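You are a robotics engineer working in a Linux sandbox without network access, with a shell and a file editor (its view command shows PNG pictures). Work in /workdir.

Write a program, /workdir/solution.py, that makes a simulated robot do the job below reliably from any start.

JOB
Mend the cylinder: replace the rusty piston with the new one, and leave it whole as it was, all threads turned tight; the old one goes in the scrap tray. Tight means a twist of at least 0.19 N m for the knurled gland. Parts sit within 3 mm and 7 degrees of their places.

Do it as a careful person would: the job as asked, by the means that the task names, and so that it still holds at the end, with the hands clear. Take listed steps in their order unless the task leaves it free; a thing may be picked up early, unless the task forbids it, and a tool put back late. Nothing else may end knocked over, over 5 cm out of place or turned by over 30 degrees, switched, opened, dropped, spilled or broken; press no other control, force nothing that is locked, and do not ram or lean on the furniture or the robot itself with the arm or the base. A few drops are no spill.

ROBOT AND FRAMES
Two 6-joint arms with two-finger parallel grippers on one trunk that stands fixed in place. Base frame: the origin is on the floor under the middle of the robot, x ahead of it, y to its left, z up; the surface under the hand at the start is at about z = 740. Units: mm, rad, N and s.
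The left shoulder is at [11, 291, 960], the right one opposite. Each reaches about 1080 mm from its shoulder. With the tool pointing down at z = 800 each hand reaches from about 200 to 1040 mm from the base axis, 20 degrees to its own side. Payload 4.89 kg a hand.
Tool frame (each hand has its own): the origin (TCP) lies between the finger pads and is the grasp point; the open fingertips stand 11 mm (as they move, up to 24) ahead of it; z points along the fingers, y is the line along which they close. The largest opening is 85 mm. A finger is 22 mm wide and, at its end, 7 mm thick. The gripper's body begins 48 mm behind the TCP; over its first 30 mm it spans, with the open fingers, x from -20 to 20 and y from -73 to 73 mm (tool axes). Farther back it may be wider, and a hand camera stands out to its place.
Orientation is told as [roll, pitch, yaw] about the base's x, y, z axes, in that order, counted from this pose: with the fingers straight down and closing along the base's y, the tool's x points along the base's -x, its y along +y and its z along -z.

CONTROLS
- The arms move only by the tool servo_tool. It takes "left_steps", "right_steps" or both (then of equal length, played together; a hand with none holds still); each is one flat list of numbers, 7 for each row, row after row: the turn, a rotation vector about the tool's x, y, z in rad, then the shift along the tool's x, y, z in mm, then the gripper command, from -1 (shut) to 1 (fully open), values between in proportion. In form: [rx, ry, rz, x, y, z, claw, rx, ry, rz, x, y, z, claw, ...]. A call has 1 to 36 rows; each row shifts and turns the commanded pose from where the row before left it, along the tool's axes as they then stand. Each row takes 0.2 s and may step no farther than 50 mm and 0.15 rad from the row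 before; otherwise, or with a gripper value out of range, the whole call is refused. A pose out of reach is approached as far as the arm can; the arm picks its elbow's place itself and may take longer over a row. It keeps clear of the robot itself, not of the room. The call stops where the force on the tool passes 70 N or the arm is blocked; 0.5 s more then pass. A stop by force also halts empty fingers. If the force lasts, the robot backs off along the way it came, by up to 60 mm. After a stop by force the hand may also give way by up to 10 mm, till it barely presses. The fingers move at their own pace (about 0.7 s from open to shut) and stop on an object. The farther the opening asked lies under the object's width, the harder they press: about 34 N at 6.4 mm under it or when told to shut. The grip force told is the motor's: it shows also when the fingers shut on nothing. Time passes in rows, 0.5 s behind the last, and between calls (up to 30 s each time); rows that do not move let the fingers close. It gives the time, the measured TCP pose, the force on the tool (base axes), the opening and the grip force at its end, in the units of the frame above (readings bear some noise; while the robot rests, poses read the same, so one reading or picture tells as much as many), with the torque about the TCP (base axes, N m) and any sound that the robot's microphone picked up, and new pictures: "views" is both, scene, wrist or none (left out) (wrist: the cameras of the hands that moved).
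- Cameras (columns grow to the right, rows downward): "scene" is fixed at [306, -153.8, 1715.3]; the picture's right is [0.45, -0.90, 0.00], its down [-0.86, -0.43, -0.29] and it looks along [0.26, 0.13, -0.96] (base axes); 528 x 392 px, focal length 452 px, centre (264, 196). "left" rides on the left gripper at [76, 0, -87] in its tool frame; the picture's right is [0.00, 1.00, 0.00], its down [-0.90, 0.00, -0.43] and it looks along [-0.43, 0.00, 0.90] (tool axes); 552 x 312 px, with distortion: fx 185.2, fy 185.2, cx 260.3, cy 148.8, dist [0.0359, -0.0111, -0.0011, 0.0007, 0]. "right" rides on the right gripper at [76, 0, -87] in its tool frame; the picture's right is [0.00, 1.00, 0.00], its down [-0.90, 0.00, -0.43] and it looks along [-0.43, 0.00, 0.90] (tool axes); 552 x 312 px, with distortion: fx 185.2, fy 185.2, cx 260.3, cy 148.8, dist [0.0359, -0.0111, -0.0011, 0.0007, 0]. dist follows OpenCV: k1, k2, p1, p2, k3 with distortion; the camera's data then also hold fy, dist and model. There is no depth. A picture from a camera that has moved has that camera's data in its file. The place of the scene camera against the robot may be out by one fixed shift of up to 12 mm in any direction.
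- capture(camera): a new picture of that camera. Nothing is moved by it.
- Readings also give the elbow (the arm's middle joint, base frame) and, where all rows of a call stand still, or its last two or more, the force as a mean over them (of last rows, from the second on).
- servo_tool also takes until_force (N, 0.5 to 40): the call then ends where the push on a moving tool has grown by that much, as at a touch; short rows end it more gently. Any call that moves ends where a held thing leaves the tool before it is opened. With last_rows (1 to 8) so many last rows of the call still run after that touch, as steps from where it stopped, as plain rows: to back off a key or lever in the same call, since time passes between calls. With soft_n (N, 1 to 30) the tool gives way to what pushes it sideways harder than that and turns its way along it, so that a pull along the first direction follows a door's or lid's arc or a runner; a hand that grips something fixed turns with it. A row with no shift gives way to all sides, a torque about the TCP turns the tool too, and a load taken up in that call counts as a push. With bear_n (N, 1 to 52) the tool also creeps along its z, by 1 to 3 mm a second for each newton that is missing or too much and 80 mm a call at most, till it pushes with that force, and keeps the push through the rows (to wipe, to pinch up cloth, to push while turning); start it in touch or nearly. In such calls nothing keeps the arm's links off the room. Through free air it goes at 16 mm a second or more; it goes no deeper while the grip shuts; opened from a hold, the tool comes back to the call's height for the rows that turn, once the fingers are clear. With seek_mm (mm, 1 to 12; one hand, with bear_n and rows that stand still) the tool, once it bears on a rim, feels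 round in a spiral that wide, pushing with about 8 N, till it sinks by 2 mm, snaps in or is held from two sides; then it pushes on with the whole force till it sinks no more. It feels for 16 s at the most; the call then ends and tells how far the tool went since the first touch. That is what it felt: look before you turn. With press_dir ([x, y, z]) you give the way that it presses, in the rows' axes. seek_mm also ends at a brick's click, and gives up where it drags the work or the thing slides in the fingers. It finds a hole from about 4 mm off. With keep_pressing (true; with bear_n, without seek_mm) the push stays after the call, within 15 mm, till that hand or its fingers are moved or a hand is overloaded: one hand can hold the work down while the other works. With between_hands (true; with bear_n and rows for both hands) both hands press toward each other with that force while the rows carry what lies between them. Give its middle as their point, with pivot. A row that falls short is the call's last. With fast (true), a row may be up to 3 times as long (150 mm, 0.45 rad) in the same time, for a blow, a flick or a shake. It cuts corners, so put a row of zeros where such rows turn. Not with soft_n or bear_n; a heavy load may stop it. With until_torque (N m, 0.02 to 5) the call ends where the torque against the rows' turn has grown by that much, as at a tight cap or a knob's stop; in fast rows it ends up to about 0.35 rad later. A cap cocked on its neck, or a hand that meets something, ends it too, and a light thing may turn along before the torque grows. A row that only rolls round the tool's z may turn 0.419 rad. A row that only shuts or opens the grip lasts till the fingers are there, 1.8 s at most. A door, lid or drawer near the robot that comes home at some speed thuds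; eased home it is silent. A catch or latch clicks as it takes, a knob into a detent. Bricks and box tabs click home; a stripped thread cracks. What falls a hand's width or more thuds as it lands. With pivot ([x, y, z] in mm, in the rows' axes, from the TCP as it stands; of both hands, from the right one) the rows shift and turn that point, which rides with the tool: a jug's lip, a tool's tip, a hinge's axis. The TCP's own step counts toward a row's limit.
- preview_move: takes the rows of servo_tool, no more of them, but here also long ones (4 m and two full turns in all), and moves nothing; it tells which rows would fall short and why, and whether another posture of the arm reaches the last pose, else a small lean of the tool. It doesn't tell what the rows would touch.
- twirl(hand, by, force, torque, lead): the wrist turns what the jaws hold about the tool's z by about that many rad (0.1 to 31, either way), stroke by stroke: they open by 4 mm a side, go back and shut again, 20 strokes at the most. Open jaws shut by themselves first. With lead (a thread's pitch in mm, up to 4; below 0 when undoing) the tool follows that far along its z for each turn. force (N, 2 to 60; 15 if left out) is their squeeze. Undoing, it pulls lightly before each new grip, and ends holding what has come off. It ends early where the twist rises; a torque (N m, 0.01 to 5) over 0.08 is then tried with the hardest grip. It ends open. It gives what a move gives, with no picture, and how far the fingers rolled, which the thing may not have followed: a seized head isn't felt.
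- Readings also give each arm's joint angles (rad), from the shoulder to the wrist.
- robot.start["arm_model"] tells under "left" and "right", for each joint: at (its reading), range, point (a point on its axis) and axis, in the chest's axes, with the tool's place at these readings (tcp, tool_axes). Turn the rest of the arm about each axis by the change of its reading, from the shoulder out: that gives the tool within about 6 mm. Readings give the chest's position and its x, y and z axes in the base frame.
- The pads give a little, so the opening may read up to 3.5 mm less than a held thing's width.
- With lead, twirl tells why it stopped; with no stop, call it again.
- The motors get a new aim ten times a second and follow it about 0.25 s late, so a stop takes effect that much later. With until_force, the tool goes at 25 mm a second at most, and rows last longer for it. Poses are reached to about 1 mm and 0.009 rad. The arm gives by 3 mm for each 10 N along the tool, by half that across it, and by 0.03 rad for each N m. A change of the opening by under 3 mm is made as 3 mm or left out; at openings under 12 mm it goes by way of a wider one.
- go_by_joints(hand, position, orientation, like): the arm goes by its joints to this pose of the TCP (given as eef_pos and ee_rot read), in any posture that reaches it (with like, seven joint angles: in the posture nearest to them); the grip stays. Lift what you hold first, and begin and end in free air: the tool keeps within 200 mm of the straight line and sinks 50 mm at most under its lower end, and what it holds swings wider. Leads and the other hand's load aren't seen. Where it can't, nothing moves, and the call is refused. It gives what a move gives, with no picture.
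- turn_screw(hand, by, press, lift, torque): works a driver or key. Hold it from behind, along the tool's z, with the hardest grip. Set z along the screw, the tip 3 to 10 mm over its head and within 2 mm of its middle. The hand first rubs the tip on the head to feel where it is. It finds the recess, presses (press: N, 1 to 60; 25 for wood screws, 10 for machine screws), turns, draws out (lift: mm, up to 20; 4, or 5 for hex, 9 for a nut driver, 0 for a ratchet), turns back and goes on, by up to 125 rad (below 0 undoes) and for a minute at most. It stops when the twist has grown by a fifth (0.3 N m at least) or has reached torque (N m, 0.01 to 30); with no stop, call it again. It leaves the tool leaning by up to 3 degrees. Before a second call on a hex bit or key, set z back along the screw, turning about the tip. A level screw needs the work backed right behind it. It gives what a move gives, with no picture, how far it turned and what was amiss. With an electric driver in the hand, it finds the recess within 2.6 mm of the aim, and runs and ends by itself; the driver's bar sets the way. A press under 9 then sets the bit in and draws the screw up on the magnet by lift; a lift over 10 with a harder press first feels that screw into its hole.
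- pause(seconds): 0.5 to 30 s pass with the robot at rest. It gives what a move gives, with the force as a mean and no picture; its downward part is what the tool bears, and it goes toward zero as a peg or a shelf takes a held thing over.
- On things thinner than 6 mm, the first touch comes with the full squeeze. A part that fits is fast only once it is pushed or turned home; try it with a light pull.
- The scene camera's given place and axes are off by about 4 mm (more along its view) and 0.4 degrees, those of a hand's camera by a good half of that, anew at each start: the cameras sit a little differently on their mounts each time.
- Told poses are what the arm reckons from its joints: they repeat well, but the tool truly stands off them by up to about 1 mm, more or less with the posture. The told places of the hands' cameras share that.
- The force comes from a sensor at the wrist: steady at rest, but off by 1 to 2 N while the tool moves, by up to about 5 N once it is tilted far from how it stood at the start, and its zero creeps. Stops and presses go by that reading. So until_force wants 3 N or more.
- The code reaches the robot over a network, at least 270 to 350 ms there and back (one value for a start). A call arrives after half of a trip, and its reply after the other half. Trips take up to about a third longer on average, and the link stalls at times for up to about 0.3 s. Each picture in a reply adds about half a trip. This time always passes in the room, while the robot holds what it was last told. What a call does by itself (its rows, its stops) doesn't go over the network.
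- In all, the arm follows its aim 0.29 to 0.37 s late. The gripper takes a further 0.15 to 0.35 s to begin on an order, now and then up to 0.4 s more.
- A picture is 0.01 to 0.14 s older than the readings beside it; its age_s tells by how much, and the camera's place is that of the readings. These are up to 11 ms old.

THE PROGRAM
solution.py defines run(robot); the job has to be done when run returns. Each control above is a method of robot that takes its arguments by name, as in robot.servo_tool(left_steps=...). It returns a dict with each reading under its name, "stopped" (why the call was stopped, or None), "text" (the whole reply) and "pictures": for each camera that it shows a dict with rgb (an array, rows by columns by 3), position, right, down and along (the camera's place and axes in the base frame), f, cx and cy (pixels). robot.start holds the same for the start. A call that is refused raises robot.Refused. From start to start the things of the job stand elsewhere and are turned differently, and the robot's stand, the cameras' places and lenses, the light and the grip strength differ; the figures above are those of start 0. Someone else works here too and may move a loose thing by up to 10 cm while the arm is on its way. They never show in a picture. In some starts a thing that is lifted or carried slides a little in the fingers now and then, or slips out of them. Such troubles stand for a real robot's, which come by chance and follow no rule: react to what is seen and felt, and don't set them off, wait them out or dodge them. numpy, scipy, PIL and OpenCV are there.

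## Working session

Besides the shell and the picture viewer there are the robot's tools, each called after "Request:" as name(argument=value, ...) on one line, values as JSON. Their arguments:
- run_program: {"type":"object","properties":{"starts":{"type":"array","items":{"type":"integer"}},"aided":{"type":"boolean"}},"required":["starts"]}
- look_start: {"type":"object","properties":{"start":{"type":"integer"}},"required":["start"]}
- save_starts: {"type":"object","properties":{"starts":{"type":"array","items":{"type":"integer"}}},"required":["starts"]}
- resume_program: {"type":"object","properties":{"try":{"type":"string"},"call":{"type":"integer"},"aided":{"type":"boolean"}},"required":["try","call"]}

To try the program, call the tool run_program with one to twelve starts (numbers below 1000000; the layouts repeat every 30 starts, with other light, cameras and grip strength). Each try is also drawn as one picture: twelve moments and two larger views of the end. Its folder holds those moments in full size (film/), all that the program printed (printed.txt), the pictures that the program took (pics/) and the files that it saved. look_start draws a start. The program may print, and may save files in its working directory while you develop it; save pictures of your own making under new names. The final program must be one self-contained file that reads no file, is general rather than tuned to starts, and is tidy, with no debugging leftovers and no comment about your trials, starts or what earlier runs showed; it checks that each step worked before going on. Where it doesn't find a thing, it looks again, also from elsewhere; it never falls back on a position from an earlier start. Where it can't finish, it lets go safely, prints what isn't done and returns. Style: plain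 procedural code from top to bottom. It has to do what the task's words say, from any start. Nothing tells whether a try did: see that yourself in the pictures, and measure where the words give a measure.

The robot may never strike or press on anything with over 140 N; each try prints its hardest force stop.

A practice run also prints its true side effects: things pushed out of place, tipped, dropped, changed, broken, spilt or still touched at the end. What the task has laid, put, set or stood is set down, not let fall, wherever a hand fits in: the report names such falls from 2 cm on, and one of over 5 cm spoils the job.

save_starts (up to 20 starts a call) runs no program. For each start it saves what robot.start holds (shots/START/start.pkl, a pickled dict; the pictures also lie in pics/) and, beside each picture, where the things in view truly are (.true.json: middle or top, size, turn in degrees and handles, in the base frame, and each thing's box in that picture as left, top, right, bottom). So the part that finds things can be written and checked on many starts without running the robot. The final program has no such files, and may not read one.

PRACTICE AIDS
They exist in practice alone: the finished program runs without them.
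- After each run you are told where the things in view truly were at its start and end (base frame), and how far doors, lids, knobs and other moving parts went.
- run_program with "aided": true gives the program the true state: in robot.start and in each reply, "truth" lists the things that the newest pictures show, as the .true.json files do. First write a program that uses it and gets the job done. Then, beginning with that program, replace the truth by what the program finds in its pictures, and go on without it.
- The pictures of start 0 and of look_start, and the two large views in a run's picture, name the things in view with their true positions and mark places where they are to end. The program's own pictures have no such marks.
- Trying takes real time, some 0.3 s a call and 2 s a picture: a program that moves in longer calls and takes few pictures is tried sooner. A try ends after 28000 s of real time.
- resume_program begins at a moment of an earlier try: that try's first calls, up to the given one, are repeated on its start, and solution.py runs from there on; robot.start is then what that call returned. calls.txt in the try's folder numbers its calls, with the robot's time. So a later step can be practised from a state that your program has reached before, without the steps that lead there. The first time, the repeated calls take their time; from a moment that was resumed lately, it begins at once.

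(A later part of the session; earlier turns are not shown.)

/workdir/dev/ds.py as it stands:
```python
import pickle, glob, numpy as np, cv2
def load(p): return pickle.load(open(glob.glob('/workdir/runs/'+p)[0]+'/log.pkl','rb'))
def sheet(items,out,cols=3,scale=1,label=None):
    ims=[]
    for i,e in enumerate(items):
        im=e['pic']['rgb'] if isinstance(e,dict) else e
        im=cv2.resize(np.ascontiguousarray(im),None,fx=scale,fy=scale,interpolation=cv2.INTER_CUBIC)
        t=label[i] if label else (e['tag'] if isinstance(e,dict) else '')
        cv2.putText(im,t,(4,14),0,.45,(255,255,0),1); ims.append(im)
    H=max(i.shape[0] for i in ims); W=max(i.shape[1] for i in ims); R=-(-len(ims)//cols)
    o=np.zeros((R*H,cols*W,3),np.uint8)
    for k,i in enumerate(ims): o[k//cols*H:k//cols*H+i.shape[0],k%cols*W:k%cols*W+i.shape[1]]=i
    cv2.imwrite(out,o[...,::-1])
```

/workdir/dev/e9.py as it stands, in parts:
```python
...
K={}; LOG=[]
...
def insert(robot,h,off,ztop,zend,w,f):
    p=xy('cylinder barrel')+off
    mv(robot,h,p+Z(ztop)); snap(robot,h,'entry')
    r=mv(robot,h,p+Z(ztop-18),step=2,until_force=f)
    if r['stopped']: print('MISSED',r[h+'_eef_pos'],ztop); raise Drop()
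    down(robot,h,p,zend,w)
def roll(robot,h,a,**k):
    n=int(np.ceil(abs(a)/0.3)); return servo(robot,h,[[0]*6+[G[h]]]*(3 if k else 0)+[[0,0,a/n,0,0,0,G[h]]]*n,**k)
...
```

View /workdir/m0.png

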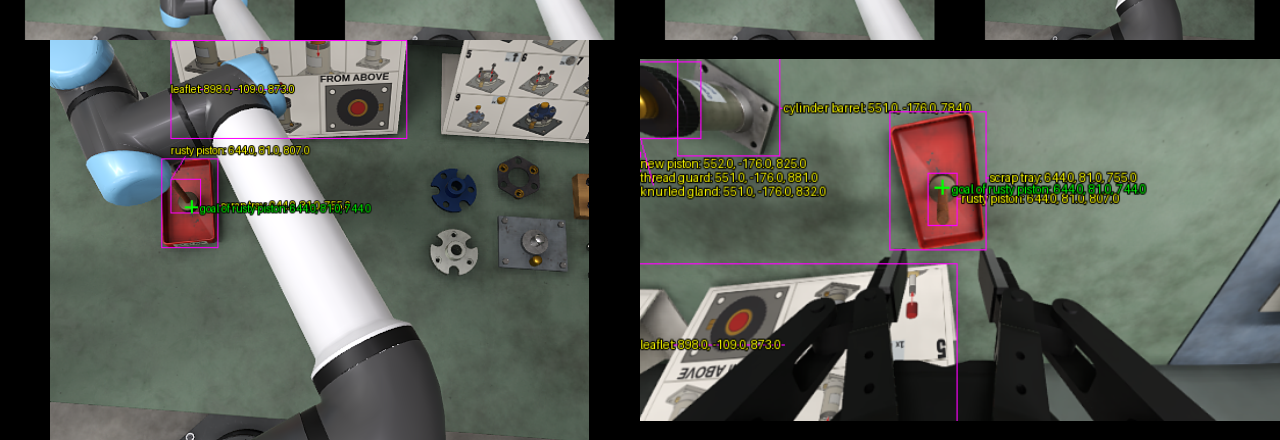

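```bash
cd /workdir; cat > dev/t1.py <<'E'
import sys; sys.path.insert(0,'dev')
from ds import *
def chroma(rgb):
    im=rgb.astype(np.float32)
    r,g,b=im[...,0],im[...,1],im[...,2]
    green=(g>1.06*r)&(g>.97*b)&(g>45)
    mat=np.median(im[green],axis=0)
    n=im/mat+.03
    r,g,b=n[...,0],n[...,1],n[...,2]
    return (r-g)/(r+g),(b-g)/(b+g),n.mean(2),mat,green.mean()
if __name__=='__main__':
    import pickle
    ims=[];lab=[]
    for s,i in (('012_start3',32),('012_start5',44),('011_start1',44),('012_start8',63)):
        e=load(s)[i]; a,b,v,mat,fr=chroma(e['pic']['rgb']); print(mat,fr)
        f=lambda x,lo,hi: cv2.applyColorMap(np.uint8(np.clip((x-lo)/(hi-lo),0,1)*255),cv2.COLORMAP_TURBO)[...,::-1]
        ims+=[e['pic']['rgb'],f(a,-.1,.4),f(b,-.3,.3)]
    sheet(ims,'m0.png',3,1)
    for s in range(30):
        p=pickle.load(open('shots/%d/start.pkl'%s,'rb'))['pictures']
        print(s,[(chroma(p[c]['rgb'])[3].astype(int).tolist(),round(chroma(p[c]['rgb'])[4],2)) for c in('right','left','scene')]) if s%3==0 else 0
E
python3 dev/t1.py
```

```text
[114. 128. 106.] 0.6984566610925307
[120. 134. 113.] 0.6222013192121888
[111. 124. 108.] 0.535018348197696
[ 89. 104.  93.] 0.7105165366034931
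0 [([114, 132, 114], np.float64(0.57)), ([125, 147, 130], np.float64(0.53)), ([122, 134, 112], np.float64(0.53))]
3 [([101, 113, 95], np.float64(0.58)), ([125, 137, 106], np.float64(0.39)), ([111, 119, 92], np.float64(0.18))]
6 [([89, 97, 74], np.float64(0.22)), ([112, 124, 100], np.float64(0.48)), ([89, 99, 80], np.float64(0.4))]
9 [([87, 100, 82], np.float64(0.58)), ([98, 114, 96], np.float64(0.52)), ([89, 103, 86], np.float64(0.53))]
12 [([82, 89, 73], np.float64(0.29)), ([103, 120, 101], np.float64(0.47)), ([107, 129, 111], np.float64(0.73))]
15 [([90, 103, 85], np.float64(0.52)), ([100, 111, 90], np.float64(0.49)), ([107, 115, 90], np.float64(0.46))]
18 [([86, 100, 91], np.float64(0.56)), ([102, 121, 110], np.float64(0.51)), ([104, 125, 112], np.float64(0.48))]
21 [([119, 134, 113], np.float64(0.58)), ([96, 110, 91], np.float64(0.43)), ([118, 133, 108], np.float64(0.61))]
24 [([97, 114, 100], np.float64(0.63)), ([119, 134, 116], np.float64(0.55)), ([106, 118, 105], np.float64(0.61))]
27 [([83, 100, 86], np.float64(0.58)), ([105, 124, 107], np.float64(0.46)), ([79, 94, 84], np.float64(0.6))]
```

View /workdir/m0.png

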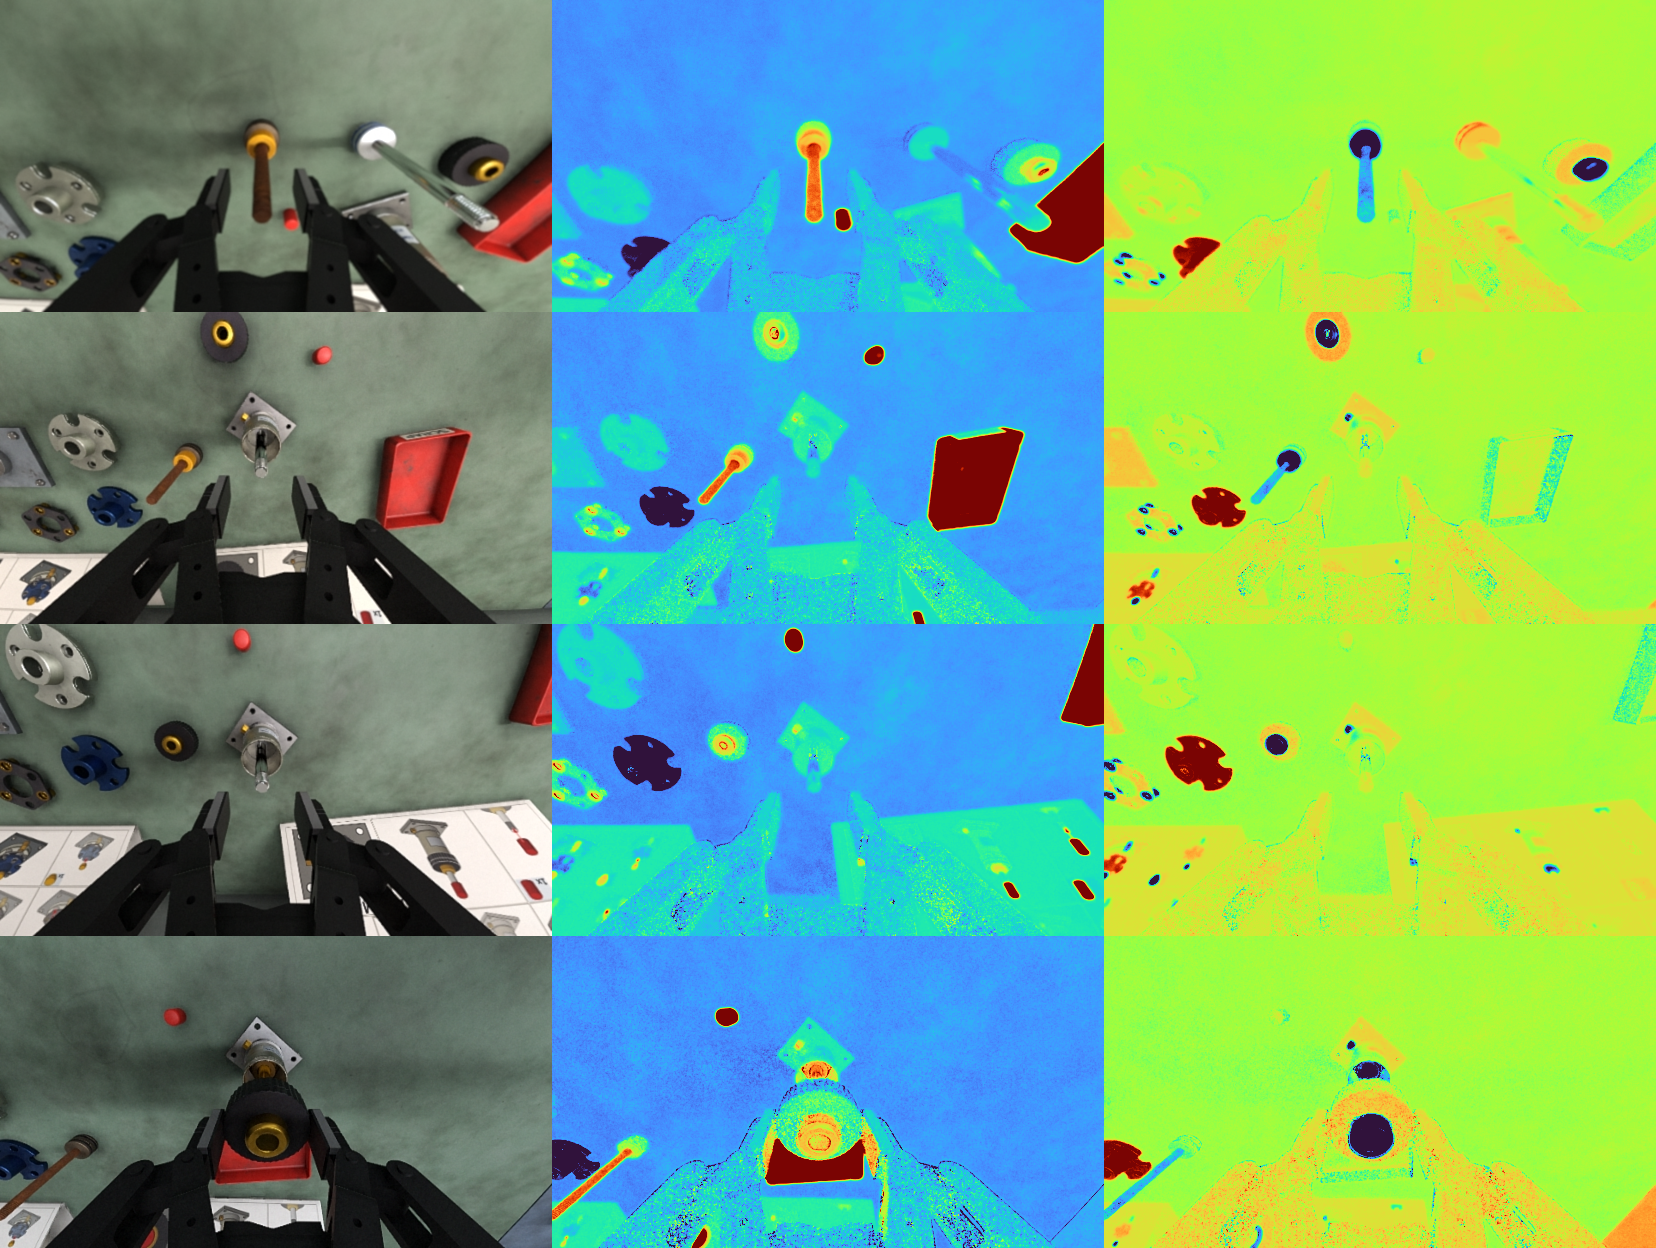

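```bash
cd /workdir; cat > dev/vis.py <<'E'
import cv2
import numpy as np
from scipy.spatial.transform import Rotation as Rot

TABLE = 740.0
X, Y, Z, YAW, TILT = np.eye(5)


def ramp(value, low, high):
    return np.clip((value - low) / (high - low), 0, 1)


def colours(rgb):
    image = rgb.astype(np.float32) + 3
    r, g, b = image.transpose(2, 0, 1)
    greenness = np.where(g > 50, g * g / (r * b), 0)
    mat = np.median(image[greenness > np.percentile(greenness, 65)], axis=0)
    r, g, b = (image / mat).transpose(2, 0, 1)
    warm, cool, light = (r - g) / (r + g), (b - g) / (b + g), (r + g + b) / 3
    solid = ramp(np.hypot(warm, cool), 0.025, 0.085)
    plain = solid * ramp(warm, 0.25, 0.17) * ramp(cool, -0.15, -0.05)
    return {
        "warm": warm, "cool": cool, "light": light,
        "solid": solid,
        "plain": plain,
        "red": ramp(warm, 0.2, 0.45) * ramp(cool, -0.3, -0.15),
        "yellow": ramp(cool, -0.15, -0.4),
        "rust": ramp(warm, 0.08, 0.25) * ramp(cool, 0.0, -0.1),
        "white": ramp(light, 1.1, 1.7) * solid,
        "dark": ramp(light, 0.8, 0.3),
    }


def prism(corners, bottom, top, colour):
    ahead = np.roll(corners, -1, axis=0)
    width = np.linalg.norm(ahead - corners, axis=1)
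    side = np.cross(np.c_[ahead - corners, 0 * width], [0, 0, 1]) / width[:, None]
    behind = np.roll(side, 1, axis=0)
    bend = np.maximum(np.linalg.norm(np.cross(side, behind), axis=1), 0.1)
    levels = int(np.ceil((top - bottom) / 8))
    edges = [np.c_[(corners + ahead) / 2, z + 0 * width, side, 0 * side + [0, 0, up], width]
             for z, up in ((bottom, -1), (top, 1))]
    for level in range(levels):
        z = bottom + (level + 0.5) * (top - bottom) / levels
        edges.append(np.c_[corners, z + 0 * width, side, behind, (top - bottom) / levels / bend])
    return np.vstack(edges), colour


def drum(radius, bottom, top, colour):
    angles = np.arange(24) * np.pi / 12
    return prism(radius * np.c_[np.cos(angles), np.sin(angles)], bottom, top, colour)


def block(length, width, height, colour):
    corners = np.array([[-1, -1], [1, -1], [1, 1], [-1, 1], [-1, -1]]) * [length / 2, width / 2]
    sides = [np.linspace(a, b, 10, endpoint=False) for a, b in zip(corners, corners[1:])]
    return prism(np.vstack(sides), 0, height, colour)


def pixels(view, points):
    x, y, z = ((points - view["position"]) @ view["axes"]).T
    x, y = x / np.maximum(z, 1), y / np.maximum(z, 1)
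    k1, k2, p1, p2, k3 = view["dist"]
    rr = np.minimum(x * x + y * y, 4)
    scale = 1 + rr * (k1 + rr * (k2 + rr * k3))
    u = view["cx"] + view["f"] * (x * scale + 2 * p1 * x * y + p2 * (rr + 2 * x * x))
    v = view["cy"] + view["fy"] * (y * scale + 2 * p2 * x * y + p1 * (rr + 2 * y * y))
    return u, v

from scipy.ndimage import map_coordinates
def shade(view, colour, points):
    u, v = pixels(view, points)
    return map_coordinates(view[colour], [v - PIX, u - PIX], order=1, cval=np.nan)
PIX = 0.5

def contrast(view, shape, places, band=0.0):
    turns = Rot.from_euler("ZY", places[:, 3:]).as_matrix()
    eyes = np.einsum("nji,nj->ni", turns, view["position"] - places[:, :3])
    total = 0
    for edges, colour in shape:
        points, first, second, length = edges[:, :3], edges[:, 3:6], edges[:, 6:9], edges[:, 9]
        a = (points * first).sum(1) - eyes @ first.T
        b = (points * second).sum(1) - eyes @ second.T
        n, i = np.nonzero(a * b < 0)
        distance = np.linalg.norm(points[i] - eyes[n], axis=1)
        out = np.abs(b[n, i, None]) * first[i] + np.abs(a[n, i, None]) * second[i]
        size = np.linalg.norm(out, axis=1)
        out = np.einsum("nij,nj->ni", turns[n], out) * (np.maximum(band, 1.4 * distance / view["f"]) / size)[:, None]
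        at = np.einsum("nij,nj->ni", turns[n], points[i]) + places[n, :3]
        step = np.nan_to_num(shade(view, colour, at - out) - shade(view, colour, at + out))
        weight = length[i] * size / distance
        total = total + np.bincount(n, weight * step, len(places)) / np.bincount(n, weight, len(places))
    return total / len(shape)


def fit(views, shape, place, spans, size=4.0):
    grid = np.stack(np.meshgrid(*[np.linspace(-1, 1, 5)] * len(spans)), -1).reshape(-1, len(spans)) @ spans
    for level in range(7):
        places = place + grid * 0.55 ** level
        scores = sum(contrast(view, shape, places, 0.5 * size * 0.55 ** level) for view in views) / len(views)
        place = places[scores.argmax()]
    return place, scores.max()


def make_view(pic, tool_axes=None, mount=np.zeros(6), base=None):
    view = dict(base) if base else {**pic, **colours(pic["rgb"])}
    axes = np.c_[pic["right"], pic["down"], pic["along"]]
    view["position"] = pic["position"] + axes @ mount[:3]
    view["axes"] = axes @ Rot.from_rotvec(mount[3:]).as_matrix()
    return view
E
cat > dev/t2.py <<'E'
import sys; sys.path.insert(0,'dev')
from ds import *; from vis import *; import vis, time
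np.set_printoptions(suppress=True,precision=2,linewidth=150)
RUNS=['011_start1','011_start2']+['012_start%d'%i for i in range(3,9)]
SH={'guard':[drum(9.5,0,23,'red')],'plate':[block(84,68,8,'solid')],'gland':[drum(28,0,21,'solid'),drum(13,21,31,'yellow')]}
def P(t,z,yaw=0): return np.array([t['centre'][0],t['centre'][1],z,yaw,0.])
if __name__=='__main__':
  for rn in RUNS[:4]:
    L=load(rn); print(rn)
    for e in L:
        if e['tag']!='cal': continue
        v=make_view(e['pic']); K=e['known']; t0=time.time()
        g,sg=fit([v],SH['guard'],P(K['thread guard'],870),[6*X,6*Y],6)
        b=K['cylinder barrel']; p0=P(b,740,np.radians(b['yaw']))
        p,sp=fit([v],SH['plate'],p0,[6*X,6*Y,.1*YAW],6)
        print((g-P(K['thread guard'],870))[:2],round(sg,2),(p-p0)[:2],np.degrees(p-p0)[3].round(1),round(sp,2),round(time.time()-t0,2))
  print(K['cylinder barrel'],K['scrap tray'],K['knurled gland'])
E
python3 dev/t2.py
```

```text
011_start1
[-1.04  1.14] 0.77 [-1.86  2.39] 0.7 0.64 0.01
[-1.09  1.85] 0.73 [-1.35  2.03] 0.1 0.6 0.01
[1.05 2.69] 0.8 [1.07 2.73] -0.6 0.66 0.01
[-0.97  0.68] 0.87 [-1.35  1.87] 1.5 0.54 0.01
[ 0.6  -1.65] 0.81 [ 0.   -1.15] 0.5 0.52 0.01
[ 2.22 -1.16] 0.83 [ 2.92 -0.48] -0.7 0.54 0.01
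[-0.87 -0.48] 0.86 [-0.68 -0.67] -0.8 0.53 0.01
[-0.7   1.76] 0.8 [-1.12  2.17] -0.1 0.62 0.01
011_start2
[-2.5  -1.84] 0.74 [-2.17 -0.55] 0.1 0.71 0.01
[-2.92 -0.7 ] 0.91 [-2.57 -0.22] -1.1 0.72 0.01
[-2.35  1.94] 0.8 [-2.19  0.48] -0.9 0.65 0.01
[-2.26 -2.45] 0.84 [-1.64 -2.17] -1.0 0.62 0.01
[ 1.95 -2.  ] 0.82 [ 1.42 -1.55] -1.7 0.56 0.01
[2.48 0.08] 0.83 [1.78 0.  ] -1.0 0.66 0.01
[-0.15 -2.93] 0.79 [ 0.29 -1.83] -3.4 0.49 0.01
[-3.35 -1.17] 0.82 [-2.19 -1.04] -0.1 0.62 0.01
012_start3
[ 0.15 -0.27] 0.69 [0.87 0.81] -0.0 0.7 0.01
[1.98 0.41] 0.85 [0.5 0.7] -0.1 0.65 0.01
[0.78 0.92] 0.77 [ 1.78 -0.63] 0.2 0.6 0.01
[-1.81 -0.43] 0.64 [0.58 1.73] 1.1 0.65 0.01
[ 0.28 -2.17] 0.47 [-0.48  0.08] -0.5 0.5 0.01
[ 1.46 -1.73] 0.64 [ 0.19 -1.7 ] -0.7 0.53 0.01
[-0.41  0.02] 0.56 [-2.    0.41] 0.7 0.56 0.01
[-1.73  0.82] 0.63 [0.97 1.04] -0.0 0.63 0.01
012_start4
[ 0.72 -3.41] 0.79 [ 2.73 -3.74] -0.7 0.65 0.01
[ 3.6  -3.84] 0.9 [ 3.08 -3.12] 0.0 0.66 0.01
[-3.84 -0.81] 0.77 [-2.52 -4.48] 0.5 0.6 0.01
[ 1.08 -3.12] 0.69 [ 4.23 -1.42] 0.6 0.58 0.01
[4.32 0.64] 0.51 [2.35 6.44] -1.4 0.51 0.01
[2.17 4.06] 0.58 [-0.97  5.73] 0.3 0.59 0.01
[ 3.5  -1.65] 0.51 [4.34 3.27] 0.8 0.59 0.01
[-1.72 -3.48] 0.68 [ 3.41 -3.87] 0.5 0.62 0.01
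{'name': 'cylinder barrel', 'centre': [570.0, -69.0, 784.0], 'size': [84.0, 68.0, 88.0], 'yaw': -169.0, 'tilt': 0, 'foot_top_z': [740.0, 828.0]} {'name': 'scrap tray', 'centre': [584.0, 211.0, 755.0], 'size': [100.0, 170.0, 30.0], 'yaw': -114.0, 'tilt': 0, 'foot_top_z': [740.0, 770.0]} {'name': 'knurled gland', 'centre': [570.0, -69.0, 832.0], 'size': [56.0, 56.0, 31.0], 'yaw': -169.0, 'tilt': 0, 'foot_top_z': [816.0, 847.0]}
```

```bash
cd /workdir; cat > dev/ov.py <<'E'
import sys; sys.path.insert(0,'dev')
from ds import *; import vis
from scipy.spatial.transform import Rotation as Rot
def outline(view,shape,place,V=vis):
    R=Rot.from_euler('ZY',place[3:]).as_matrix(); eye=R.T@(view['position']-place[:3]); o=[]
    for edges,c in shape:
        p=edges[:,:3]; a=((p-eye)*edges[:,3:6]).sum(1); b=((p-eye)*edges[:,6:9]).sum(1)
        o.append(np.c_[V.pixels(view,p[a*b<0]@R.T+place[:3])])
    return np.vstack(o)
def crop(view,items,feat=None,half=40,k=4,V=vis):
    pts=np.vstack([outline(view,s,p,V) for s,p in items]); c=np.nan_to_num((pts.max(0)+pts.min(0))/2).round().astype(int)
    im=view['rgb'] if feat is None else np.uint8(np.dstack([view[feat]]*3).clip(0,1)*255)
    im=np.pad(im,((300,300),(300,300),(0,0))); c=np.clip(c,-200,[750,510])
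    im=np.ascontiguousarray(im[c[1]+300-half:c[1]+300+half,c[0]+300-half:c[0]+300+half]); im=cv2.resize(im,None,fx=k,fy=k,interpolation=cv2.INTER_CUBIC)
    for u,v in pts: cv2.circle(im,(int((u-c[0]+half)*k),int((v-c[1]+half)*k)),1,(0,255,255),-1)
    return im
E
cat > dev/t3.py <<'E'
from t2 import *; from ov import *
ims=[]
for rn in ('012_start4','011_start1'):
  L=load(rn)
  for i in (3,5,6,9,11):
    e=L[i]; v=make_view(e['pic']); K=e['known']
    g,sg=fit([v],SH['guard'],P(K['thread guard'],870),[6*X,6*Y],6)
    b=K['cylinder barrel']; p,sp=fit([v],SH['plate'],P(b,740,np.radians(b['yaw'])),[6*X,6*Y,.1*YAW],6)
    ims.append([crop(v,[(SH['guard'],g)],None,32,5),crop(v,[(SH['guard'],g)],'red',32,5),crop(v,[(SH['plate'],p)],'solid',53,3)])
sheet([ims[i][j] for j in range(3) for i in range(5)]+[ims[i][2] for i in range(5,10)],'m0.png',5)
E
python3 dev/t3.py
```

```text
(no output)
```

View /workdir/m0.png

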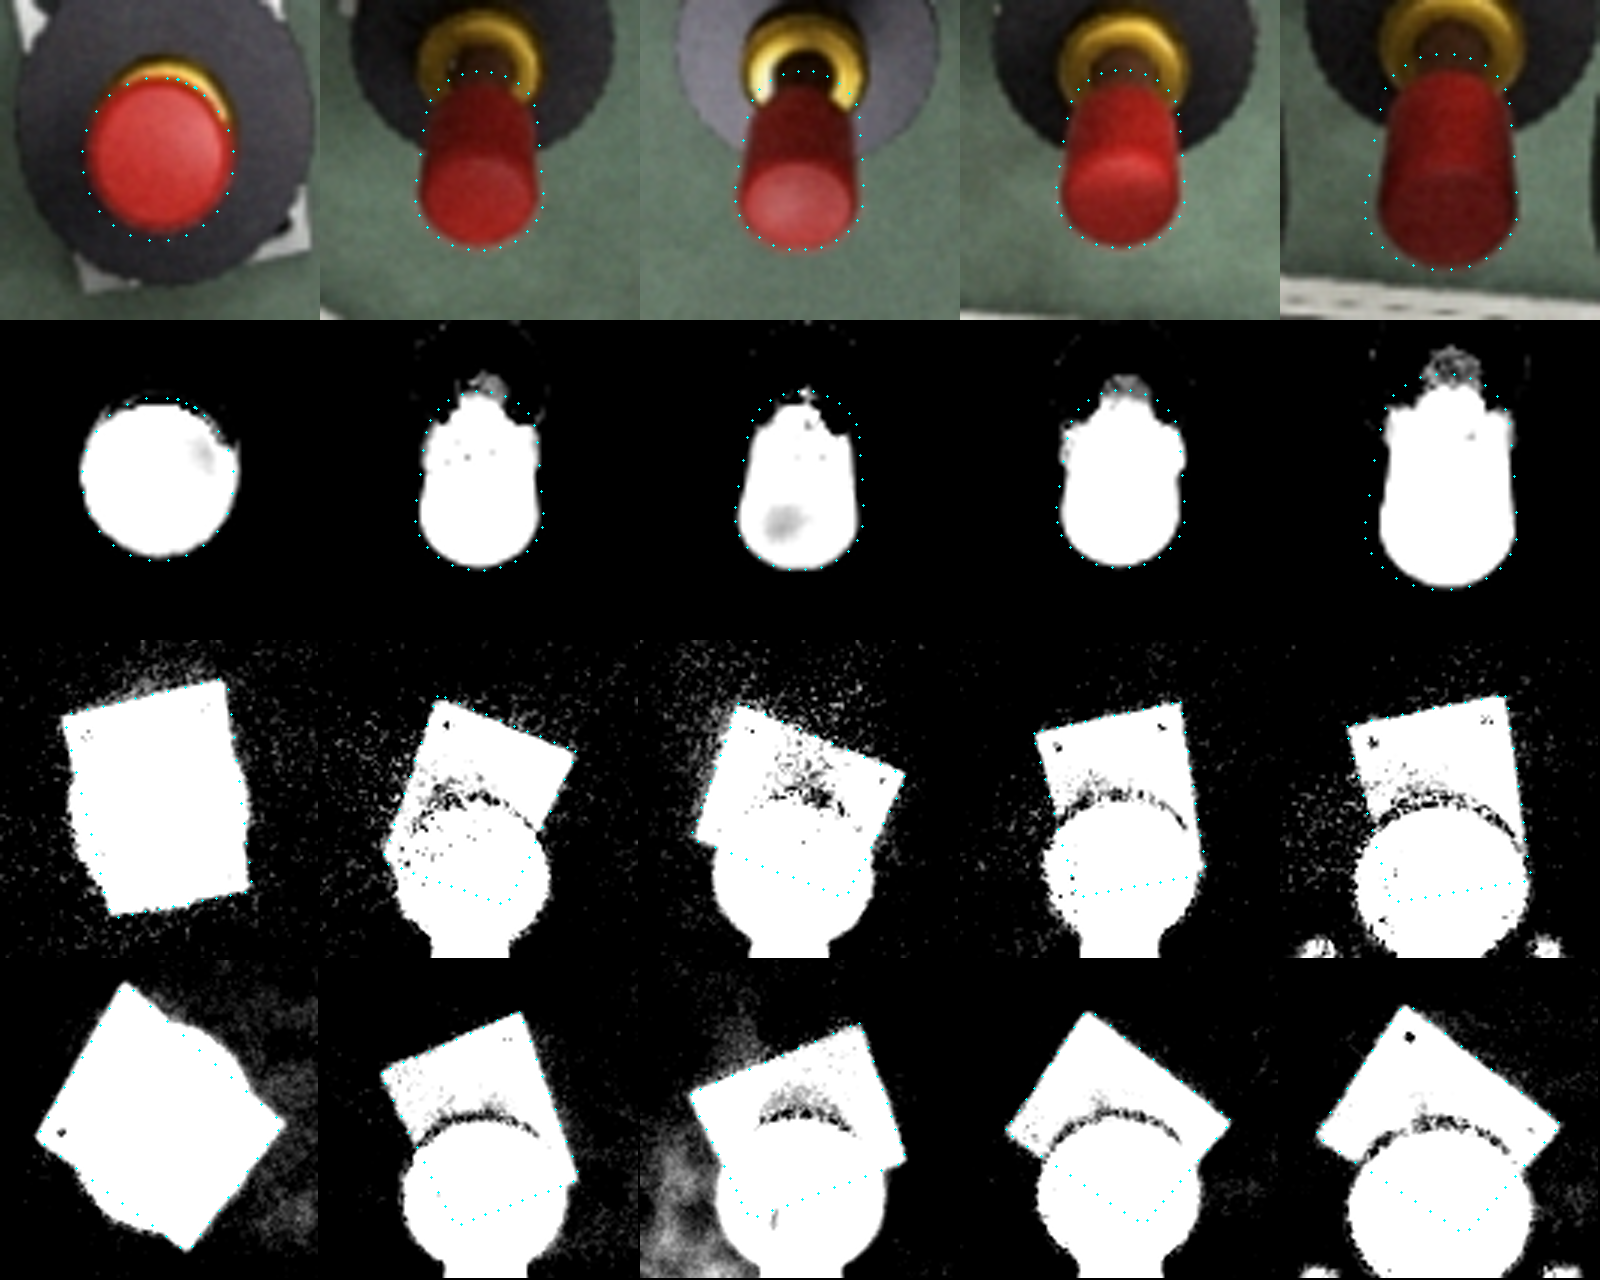

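```bash
cd /workdir; python3 - <<'E'
s=open('dev/vis.py').read()
s=s.replace('''    return {
        "warm": warm, "cool": cool, "light": light,
''','''    maps = {
''').replace('''ramp(light, 0.8, 0.3),
    }
''','''ramp(light, 0.8, 0.3),
    }
    return {name: cv2.GaussianBlur(value, (0, 0), BLUR) for name, value in maps.items()}
BLUR = 1.1
''')
open('dev/vis.py','w').write(s)
E
cat > dev/t4.py <<'E'
from t2 import *
from scipy.optimize import least_squares
SH['guard']=[drum(9.2,0,22.6,'red')]
def calib(pics,c,targets,rounds=2,verbose=False):
    mount=np.zeros(6); base=[make_view(p) for p in pics]
    for it in range(rounds):
        marks=[]
        for p,b in zip(pics,base):
            v=make_view(p,mount=mount,base=b)
            for sh,z,mid in targets:
                q,s=fit([v],sh,c+z*Z,[8*X,8*Y]+([.06*YAW] if z==0 else []),8)
                if s>.25: marks.append((p,b,z+mid,np.array(pixels(v,q[:3]+[0,0,mid]))))
        def res(x):
            e=[np.array(pixels(make_view(p,mount=x[:6],base=b),np.r_[x[6:],740+h]))-uv for p,b,h,uv in marks]
            return np.r_[np.ravel(e)/.4,x[:3]/3,x[3:6]/.005]
        r=least_squares(res,np.r_[mount,c[:2]],loss='soft_l1',x_scale=[1,1,1,.003,.003,.003,1,1]); mount=r.x[:6]; c=np.r_[r.x[6:],c[2:]]
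    rms=np.sqrt((r.fun[:-6]**2).mean())*.4
    if verbose: print((r.fun[:-6]*.4).reshape(-1,2*len(targets)))
    return mount,c,rms
if __name__=='__main__':
  import pickle; M={}
  for rn in RUNS:
    L=load(rn); es=[e for e in L if e['tag']=='cal']; b=es[-1]['known']['cylinder barrel']; p0=P(b,740,np.radians(b['yaw']))
    for name,T in (('both',[(SH['plate'],0,6),(SH['guard'],130,17)]),('plate',[(SH['plate'],0,6)])):
        m,c,rms=calib([e['pic'] for e in es],p0,T,verbose=(rn=='012_start4' and name=='both'))
        print(rn,name,m[:3],np.degrees(m[3:]),(c-p0)[:2],round(rms,2))
        if name=='both': M[rn]=(m,c-p0)
  pickle.dump(M,open('dev/mounts.pkl','wb'))
E
python3 dev/t4.py
```

```text
011_start1 both [-1.2   1.65  2.  ] [ 0.09 -0.03 -0.13] [0.75 0.64] 0.22
011_start1 plate [-0.98  0.13  4.62] [-0.09 -0.08  0.03] [0.8  0.91] 0.2
011_start2 both [0.6  3.19 1.46] [ 0.35  0.09 -0.17] [-0.48 -0.1 ] 0.22
011_start2 plate [0.42 0.87 2.87] [-0.01  0.07 -0.05] [-0.25 -0.24] 0.16
012_start3 both [-1.46 -0.64 -4.21] [-0.28  0.07 -0.34] [ 0.35 -0.37] 0.46
012_start3 plate [-1.34 -1.26  2.27] [-0.01 -0.03  0.08] [ 0.55 -0.41] 0.26
[[-0.02  0.03  0.04  0.1 ]
 [-0.52  0.81  0.94 -0.18]
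 [ 0.31 -0.25 -0.18  0.11]
 [ 0.06 -0.05 -0.19 -0.17]
 [ 0.34 -0.17  0.06  0.32]
 [ 0.1   0.41 -0.29 -0.1 ]
 [-0.49 -0.31  0.02 -0.25]
 [ 0.02 -0.16  0.06  0.39]]
012_start4 both [ 4.34 -0.59 -8.47] [-0.02  0.01  0.24] [-0.08  0.68] 0.32
012_start4 plate [ 4.07 -2.46 -0.73] [0.09 0.11 0.06] [0.04 0.65] 0.19
012_start5 both [-1.03  3.44 -4.62] [ 0.02  0.08 -0.26] [ 0.18 -0.48] 0.29
012_start5 plate [-0.68  1.42  0.21] [-0.03 -0.04  0.01] [ 0.31 -0.45] 0.17
012_start6 both [ 0.67 -0.53  0.16] [-0.15 -0.24  0.01] [ 0.47 -0.27] 0.23
012_start6 plate [-0.29 -0.54  2.51] [-0.03 -0.08  0.03] [ 0.83 -0.5 ] 0.2
012_start7 both [-1.7  -0.92 -0.81] [-0.06  0.08 -0.18] [-0.28 -0.26] 0.46
012_start7 plate [-1.13 -1.69  4.11] [ 0.06 -0.09  0.07] [ 0.11 -0.16] 0.32
012_start8 both [-3.82 -0.68  0.77] [ 0.31 -0.05 -0.14] [-0.32  0.81] 0.26
012_start8 plate [-3.57 -2.51  2.29] [ 0.03 -0.11  0.02] [-0.24  1.2 ] 0.22
```

```bash
cd /workdir; cat > dev/t5.py <<'E'
from t4 import *; import pickle
M=pickle.load(open('dev/mounts.pkl','rb'))
SH.update(new=[drum(19.5,0,20,'solid'),drum(19.2,19,20,'white')],newS=[drum(19.5,0,20,'solid')],newW=[drum(19.2,19,20,'white')],
 sleeve=[drum(14,0,20,'yellow')],rusty=[drum(19.5,0,20,'solid'),drum(6,20,126,'rust')],rod=[drum(6,50,126,'rust')],
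 glandS=[drum(28,0,21,'solid')],glandD=[drum(28,0,21,'dark')],boss=[drum(12.5,21,31,'yellow')])
NAME={'plate':'cylinder barrel','guard':'thread guard','gland':'knurled gland','boss':'knurled gland','new':'new piston','sleeve':'stop sleeve','rusty':'rusty piston','rod':'rusty piston'}
def ev(shape,tag,nth=0,show=True):
    name=NAME[shape.rstrip('SDW')]; E=[];Sx=[]
    for rn in RUNS:
        es=[e for e in DATA[rn] if e['tag']==tag and e['cam']=='right']
        if len(es)<=nth: continue
        e=es[nth]; m,off=M[rn]; v=make_view(e['pic'],mount=m); t=e['known'][name]
        p0=P(t,t['foot_top_z'][0],np.radians(t['yaw']) if shape=='plate' else 0)+off*[1,1,0,0,0]
        p,s=fit([v],SH[shape],p0,[8*X,8*Y]+([.1*YAW] if shape=='plate' else []),8)
        R=e['pose'][1]; y=R[:,1]; x=np.cross(y,[0,0,1]); d=(p-p0)[:3]; E.append([d@x,d@y]); Sx.append(s)
    E=np.array(E); print('%-7s %-22s'%(shape,tag),'x',E[:,0].round(1),'y',E[:,1].round(1),'s %.2f-%.2f'%(min(Sx),max(Sx)))
DATA={rn:load(rn) for rn in RUNS}
if __name__=='__main__':
  for a in [('plate','over thread guard'),('plate','plate'),('plate','entry'),('plate','rod'),('plate','entry',1),('plate','entry',2),('plate','entry',3),
   ('guard','over thread guard'),('guard','over thread guard',1),('guard','hover thread guard'),('guard','at thread guard',1),('guard','entry',3),
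   ('glandS','over knurled gland'),('boss','over knurled gland'),('glandS','hover knurled gland'),('glandD','hover knurled gland'),('boss','hover knurled gland'),('glandD','entry',2),('boss','entry',2),
   ('newS','hover new piston'),('newW','hover new piston'),('newS','entry'),('newW','entry'),
   ('rod','over rusty piston'),('rod','over rusty'),('rusty','over rusty'),('sleeve','over rusty'),('sleeve','hover stop sleeve'),('sleeve','entry',1)]: ev(*a)
E
python3 dev/t5.py
```

```text
plate   over thread guard      x [-0.3  0.2  0.5  0.3 -0.   0.7  0.5 -0.1] y [ 0.1  0.2  0.3  0.5 -0.1  0.5  0.9  0.4] s 0.45-0.51
plate   plate                  x [-1.3  0.2 -0.4 -1.7 -0.3 -0.1 -0.4] y [-0.3  0.4 -0.5 -1.   0.8 -0.4 -0.3] s 0.56-0.75
plate   entry                  x [-0.8  0.7  0.4  0.   0.7  0.1] y [-0.2 -0.2  0.5  1.   1.4 -0.3] s 0.50-0.56
plate   rod                    x [-0.8  0.9  0.5  0.6  0.6 -0.1] y [ 0.4 -0.2  0.3  0.8  0.8  0.3] s 0.49-0.58
plate   entry                  x [1.  1.2 1.9 1.5 1.9 1.8] y [ 0.   0.7 -1.   1.2  0.5  0.2] s 0.44-0.58
plate   entry                  x [-1.   0.8  0.9  1.   0.7  0.4] y [-0.5 -0.3  0.5  0.2  0.7  0.2] s 0.50-0.55
plate   entry                  x [ 0.1  1.5 -0.2  0.8  1.1 -0.3] y [-1.   0.3  0.3  0.4  0.4 -0.4] s 0.48-0.51
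guard   over thread guard      x [-0.4 -0.5 -1.4 -0.4 -0.8 -0.1 -1.  -0.3] y [-0.1  0.  -0.1  0.3 -0.3 -0.2 -0.2  0. ] s 0.60-0.65
guard   over thread guard      x [-0.5  0.4  1.3  0.6  1.5  1.1] y [-0.8 -0.3  0.2  0.6 -0.1 -0.6] s 0.72-0.76
guard   hover thread guard     x [-0.4  0.1  0.4 -0.1  1.1  0.9] y [-0.6 -0.3  0.1  0.5 -0.1 -1. ] s 0.68-0.73
guard   at thread guard        x [-0.4  0.4  0.3 -0.   0.7  1.1] y [-0.7 -0.2  0.6  0.5  0.3 -0.8] s 0.66-0.74
guard   entry                  x [-0.4 -0.1 -0.3  0.1 -0.5  0.1] y [-0.1  0.3  0.6  0.  -0.3 -0.6] s 0.43-0.66
glandS  over knurled gland     x [-2.1  4.8 -3.6 -3.  -2.2  4.5 -2.6  4.6] y [ 0.   0.3 -0.8  0.1  0.3  0.4 -0.3 -0.3] s 0.25-0.33
boss    over knurled gland     x [-0.   0.1  0.  -0.2  0.1  0.2 -0.   0.2] y [-0.5 -0.1 -0.3 -0.7 -0.3 -0.  -0.5 -0.1] s 0.49-0.56
glandS  hover knurled gland    x [-1.8 -0.6 -2.5 -0.7 -1.4 -0.5] y [-0.7 -0.3  0.3  0.4 -0.4 -0.6] s 0.40-0.45
glandD  hover knurled gland    x [-0.8 -0.2 -0.3  0.   0.2  0.2] y [-1.  -0.4 -0.4  0.1 -0.5 -0.9] s 0.49-0.57
boss    hover knurled gland    x [-0.5  0.3  0.5  0.6  0.9  0.8] y [-0.8 -0.5  0.2  0.2  0.1 -1. ] s 0.56-0.65
glandD  entry                  x [-0.9  0.8 -0.8  0.  -0.4  1. ] y [-1.2 -0.6  0.8  0.3 -0.7 -0.7] s 0.32-0.49
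boss    entry                  x [-0.6  0.7 -0.2  0.1 -0.1  1.1] y [-1.1 -0.5  0.9  0.2 -0.9 -0.7] s 0.61-0.69
newS    hover new piston       x [-2.1 -0.2 -0.1 -1.4 -0.2  0.1 -0.8] y [ 0.   0.3  0.7 -0.   0.1  1.4  0.1] s 0.55-0.62
newW    hover new piston       x [-1.2  0.8  0.1 -0.5  0.7  0.9  0.1] y [ 0.1  0.4  1.  -0.   0.1  1.3 -0.2] s 0.43-0.50
newS    entry                  x [-1.3  0.1  0.4 -0.3  0.2 -0.4] y [-0.8  0.7  0.7  0.3  1.2  0.1] s 0.26-0.36
newW    entry                  x [-0.2  1.2 -0.   0.7  0.8  0.4] y [-0.6  0.6  1.2  0.6  0.8  0.2] s 0.37-0.42
rod     over rusty piston      x [-2.  -0.5 -2.6 -2.2 -1.9 -1.  -1.2 -0.6] y [ 0.  -0.4  0.3 -1.   0.6  0.3  0.  -0.5] s 0.21-0.27
rod     over rusty             x [-1.7 -0.8 -2.  -1.4 -2.1 -0.9] y [-0.  -0.2  0.5  0.6 -0.3 -0.5] s 0.40-0.47
rusty   over rusty             x [0.6 1.2 2.1 1.1 1.9 1.6] y [ 0.1 -0.   0.5  0.8 -0.2 -0.5] s 0.40-0.51
sleeve  over rusty             x [-0.4  0.2  0.6  0.4  1.5  0.2] y [-0.7 -0.4 -0.3  0.1 -0.9 -1. ] s 0.53-0.55
sleeve  hover stop sleeve      x [ 0.  -0.1 -0.3  0.3  0.9 -0.6] y [ 0.   0.2 -0.5  0.5  0.5 -0.7] s 0.58-0.62
sleeve  entry                  x [2.5 2.6 2.8 3.5 3.6 1.3] y [-0.1 -0.1  0.6  0.8  0.4 -1. ] s 0.50-0.58
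```

```bash
cd /workdir
cat > dev/t6.py <<'E'
from t5 import *
from scipy.optimize import minimize
def dims(make,x0,name,tags,yaw=False,zfree=False):
    items=[]
    for rn in RUNS:
        for tag,nth in tags:
            es=[e for e in DATA[rn] if e['tag']==tag and e['cam']=='right']
            if len(es)<=nth or name not in es[nth]['known']: continue
            e=es[nth]; m,off=M[rn]; t=e['known'][name]
            items.append((make_view(e['pic'],mount=m),P(t,t['foot_top_z'][0],np.radians(t['yaw']) if yaw else 0)+off*[1,1,0,0,0]))
    g=np.array([[a,b,0,0,0] for a in(-.5,0,.5) for b in (-.5,0,.5)])
    def f(x):
        sh=make(*x); return -np.mean([contrast(v,sh,p+g).max() for v,p in items])
    r=minimize(f,x0,method='Nelder-Mead',options=dict(xatol=.1,fatol=1e-3,initial_simplex=np.vstack([x0,np.array(x0)+np.eye(len(x0))])))
    print(name,len(items),x0,round(-f(x0),3),'->',r.x,round(-r.fun,3))
dims(lambda l,w,h:[block(l,w,h,'solid')],[84,68,8],'cylinder barrel',[('cal',1),('cal',3),('cal',4),('plate',0),('rod',0),('released thread guard',0),('at knurled gland',0)],True)
dims(lambda r,a,b:[drum(r,a,b,'red')],[9.2,0,22.6],'thread guard',[('hover thread guard',0),('at thread guard',1),('released thread guard',0)])
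dims(lambda r,a,b:[drum(r,a,b,'red')],[9.2,0,22.6],'thread guard',[('cal',1),('cal',3),('cal',5),('at thread guard',0),('whole',0)])
dims(lambda r,a,b:[drum(r,a,b,'dark')],[28,0,21],'knurled gland',[('hover knurled gland',0),('at knurled gland',1),('released knurled gland',0)])
dims(lambda r,a,b:[drum(r,a,b,'yellow')],[12.5,21,31],'knurled gland',[('hover knurled gland',0),('at knurled gland',1),('released knurled gland',0),('at knurled gland',0),('tight',0)])
dims(lambda r,a,b:[drum(r,a,b,'solid')],[19.5,0,20],'new piston',[('hover new piston',0),('at new piston',0),('over new piston',0)])
dims(lambda r,b:[drum(r,b-1,b,'white')],[19.2,20],'new piston',[('hover new piston',0),('at new piston',0),('over new piston',0)])
dims(lambda r,a,b:[drum(r,a,b,'yellow')],[14,0,20],'stop sleeve',[('over rusty',0),('hover stop sleeve',0),('at stop sleeve',0)])
dims(lambda r,a,b:[drum(r,a,b,'solid')],[19.5,0,20],'rusty piston',[('hover rusty piston',0),('at rusty piston',1),('over rusty piston',1)])
dims(lambda r,a,b:[drum(r,a,b,'rust')],[6,40,126],'rusty piston',[('hover rusty piston',0),('at rusty piston',1),('over rusty piston',1)])
dims(lambda l,w,h:[block(l,w,h,'red')],[100,170,30],'scrap tray',[('survey',0),('cal',0),('end',0),('rod',0)],True)
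E
time python3 dev/t6.py; python3 -c "
import pickle,numpy as np
for s in range(0,30):
    p=pickle.load(open('shots/%d/start.pkl'%s,'rb')); print(s,np.int_(p['left_eef_pos']),np.int_(p['right_eef_pos']),end=' | ')
    assert abs(np.r_[p['left_ee_rot'],p['right_ee_rot']]).max()<.05
print(); print(p['arm_model']['right'])"
```

```text
cylinder barrel 53 [84, 68, 8] 0.453 -> [84.85 68.55  9.56] 0.47
thread guard 20 [9.2, 0, 22.6] 0.689 -> [ 9.44  2.11 21.88] 0.723
thread guard 38 [9.2, 0, 22.6] 0.63 -> [ 9.65  1.47 21.17] 0.651
knurled gland 20 [28, 0, 21] 0.501 -> [27.96  1.09 20.21] 0.537
knurled gland 34 [12.5, 21, 31] 0.576 -> [12.79 21.98 29.84] 0.592
new piston 21 [19.5, 0, 20] 0.577 -> [20.62  1.89 16.79] 0.606
new piston 21 [19.2, 20] 0.447 -> [18.8  18.89] 0.457
stop sleeve 18 [14, 0, 20] 0.545 -> [13.65  0.98 19.31] 0.587
rusty piston 18 [19.5, 0, 20] 0.591 -> [20.17  9.07 19.73] 0.622
rusty piston 18 [6, 40, 126] 0.534 -> [  5.23  41.17 125.23] 0.63
scrap tray 27 [100, 170, 30] 0.576 -> [ 95.99 167.95  30.97] 0.627
0 [ 553   90 1121] [ 579 -291 1144] | 1 [ 538  155 1122] [ 474 -403 1087] | 2 [ 541  145 1088] [ 585 -265 1067] | 3 [ 530  182 1130] [ 558 -310 1069] | 4 [ 631  224 1105] [ 481 -286 1117] | 5 [ 472   39 1133] [ 548 -420 1079] | 6 [ 551   98 1118] [ 684 -410 1044] | 7 [ 470   66 1129] [ 593 -473 1106] | 8 [ 489  273 1083] [ 552  -94 1121] | 9 [ 472   38 1099] [ 482 -459 1064] | 10 [ 583  194 1148] [ 560 -296 1074] | 11 [ 519  211 1149] [ 484 -281 1143] | 12 [ 558  207 1133] [ 653 -264 1095] | 13 [ 638  341 1049] [ 592 -256 1069] | 14 [ 465   89 1150] [ 488 -442 1054] | 15 [ 530  294 1064] [ 653 -284 1081] | 16 [ 619  202 1073] [ 593 -292 1089] | 17 [ 484  282 1142] [ 563 -206 1132] | 18 [ 552   88 1097] [ 621 -445 1141] | 19 [ 524  198 1050] [ 554 -230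 1136] | 20 [ 539  318 1148] [ 525 -194 1079] | 21 [ 588  380 1056] [ 541 -146 1139] | 22 [ 596  214 1135] [ 616 -393 1153] | 23 [ 554   83 1111] [ 655 -441 1043] | 24 [ 559   29 1053] [ 530 -502 1066] | 25 [ 539  150 1072] [ 523 -326 1070] | 26 [ 618  316 1066] [ 525 -194 1105] | 27 [ 662  204 1050] [ 595 -366 1123] | 28 [ 561  280 1093] [ 567 -203 1128] | 29 [ 608  249 1145] [ 487 -277 1143] | 
{'at': [0.02042, -0.14608, 0.0, 1.70449, 1.55823, 1.57097, 0.02042], 'range': [[-2.96706, 2.96706], [-1.65806, 1.95477], [0.0, 0.0], [0.03491, 2.86234], [-1.15192, 4.76475], [-2.96706, 2.96706], [-3.05433, 3.05433]], 'point': [[60.0, -420.0, 0.0], [57.2, -282.0, 0.0], [57.2, -282.0, 0.0], [-2.0, -414.3, 420.5], [389.9, -406.3, 425.4], [387.3, -279.3, 425.4], [487.3, -277.3, 325.4]], 'axis': [[0.0, 0.0, 1.0], [-0.0204, 0.9998, 0.0], [0.0, 0.0, 0.0], [-0.0204, 0.9998, 0.0], [0.0204, -0.9998, 0.0], [-0.9998, -0.0204, 0.0], [0.0, -0.0001, -1.0]], 'slides': [False, False, False, False, False, False, False], 'tcp': [487.3, -277.3, 183.3], 'tool_axes': [[-1.0, 0.0001, 0.0], [0.0001, 1.0, -0.0001], [0.0, -0.0001, -1.0]]}
real	0m7.127s
user	0m6.215s
sys	0m0.999s
```

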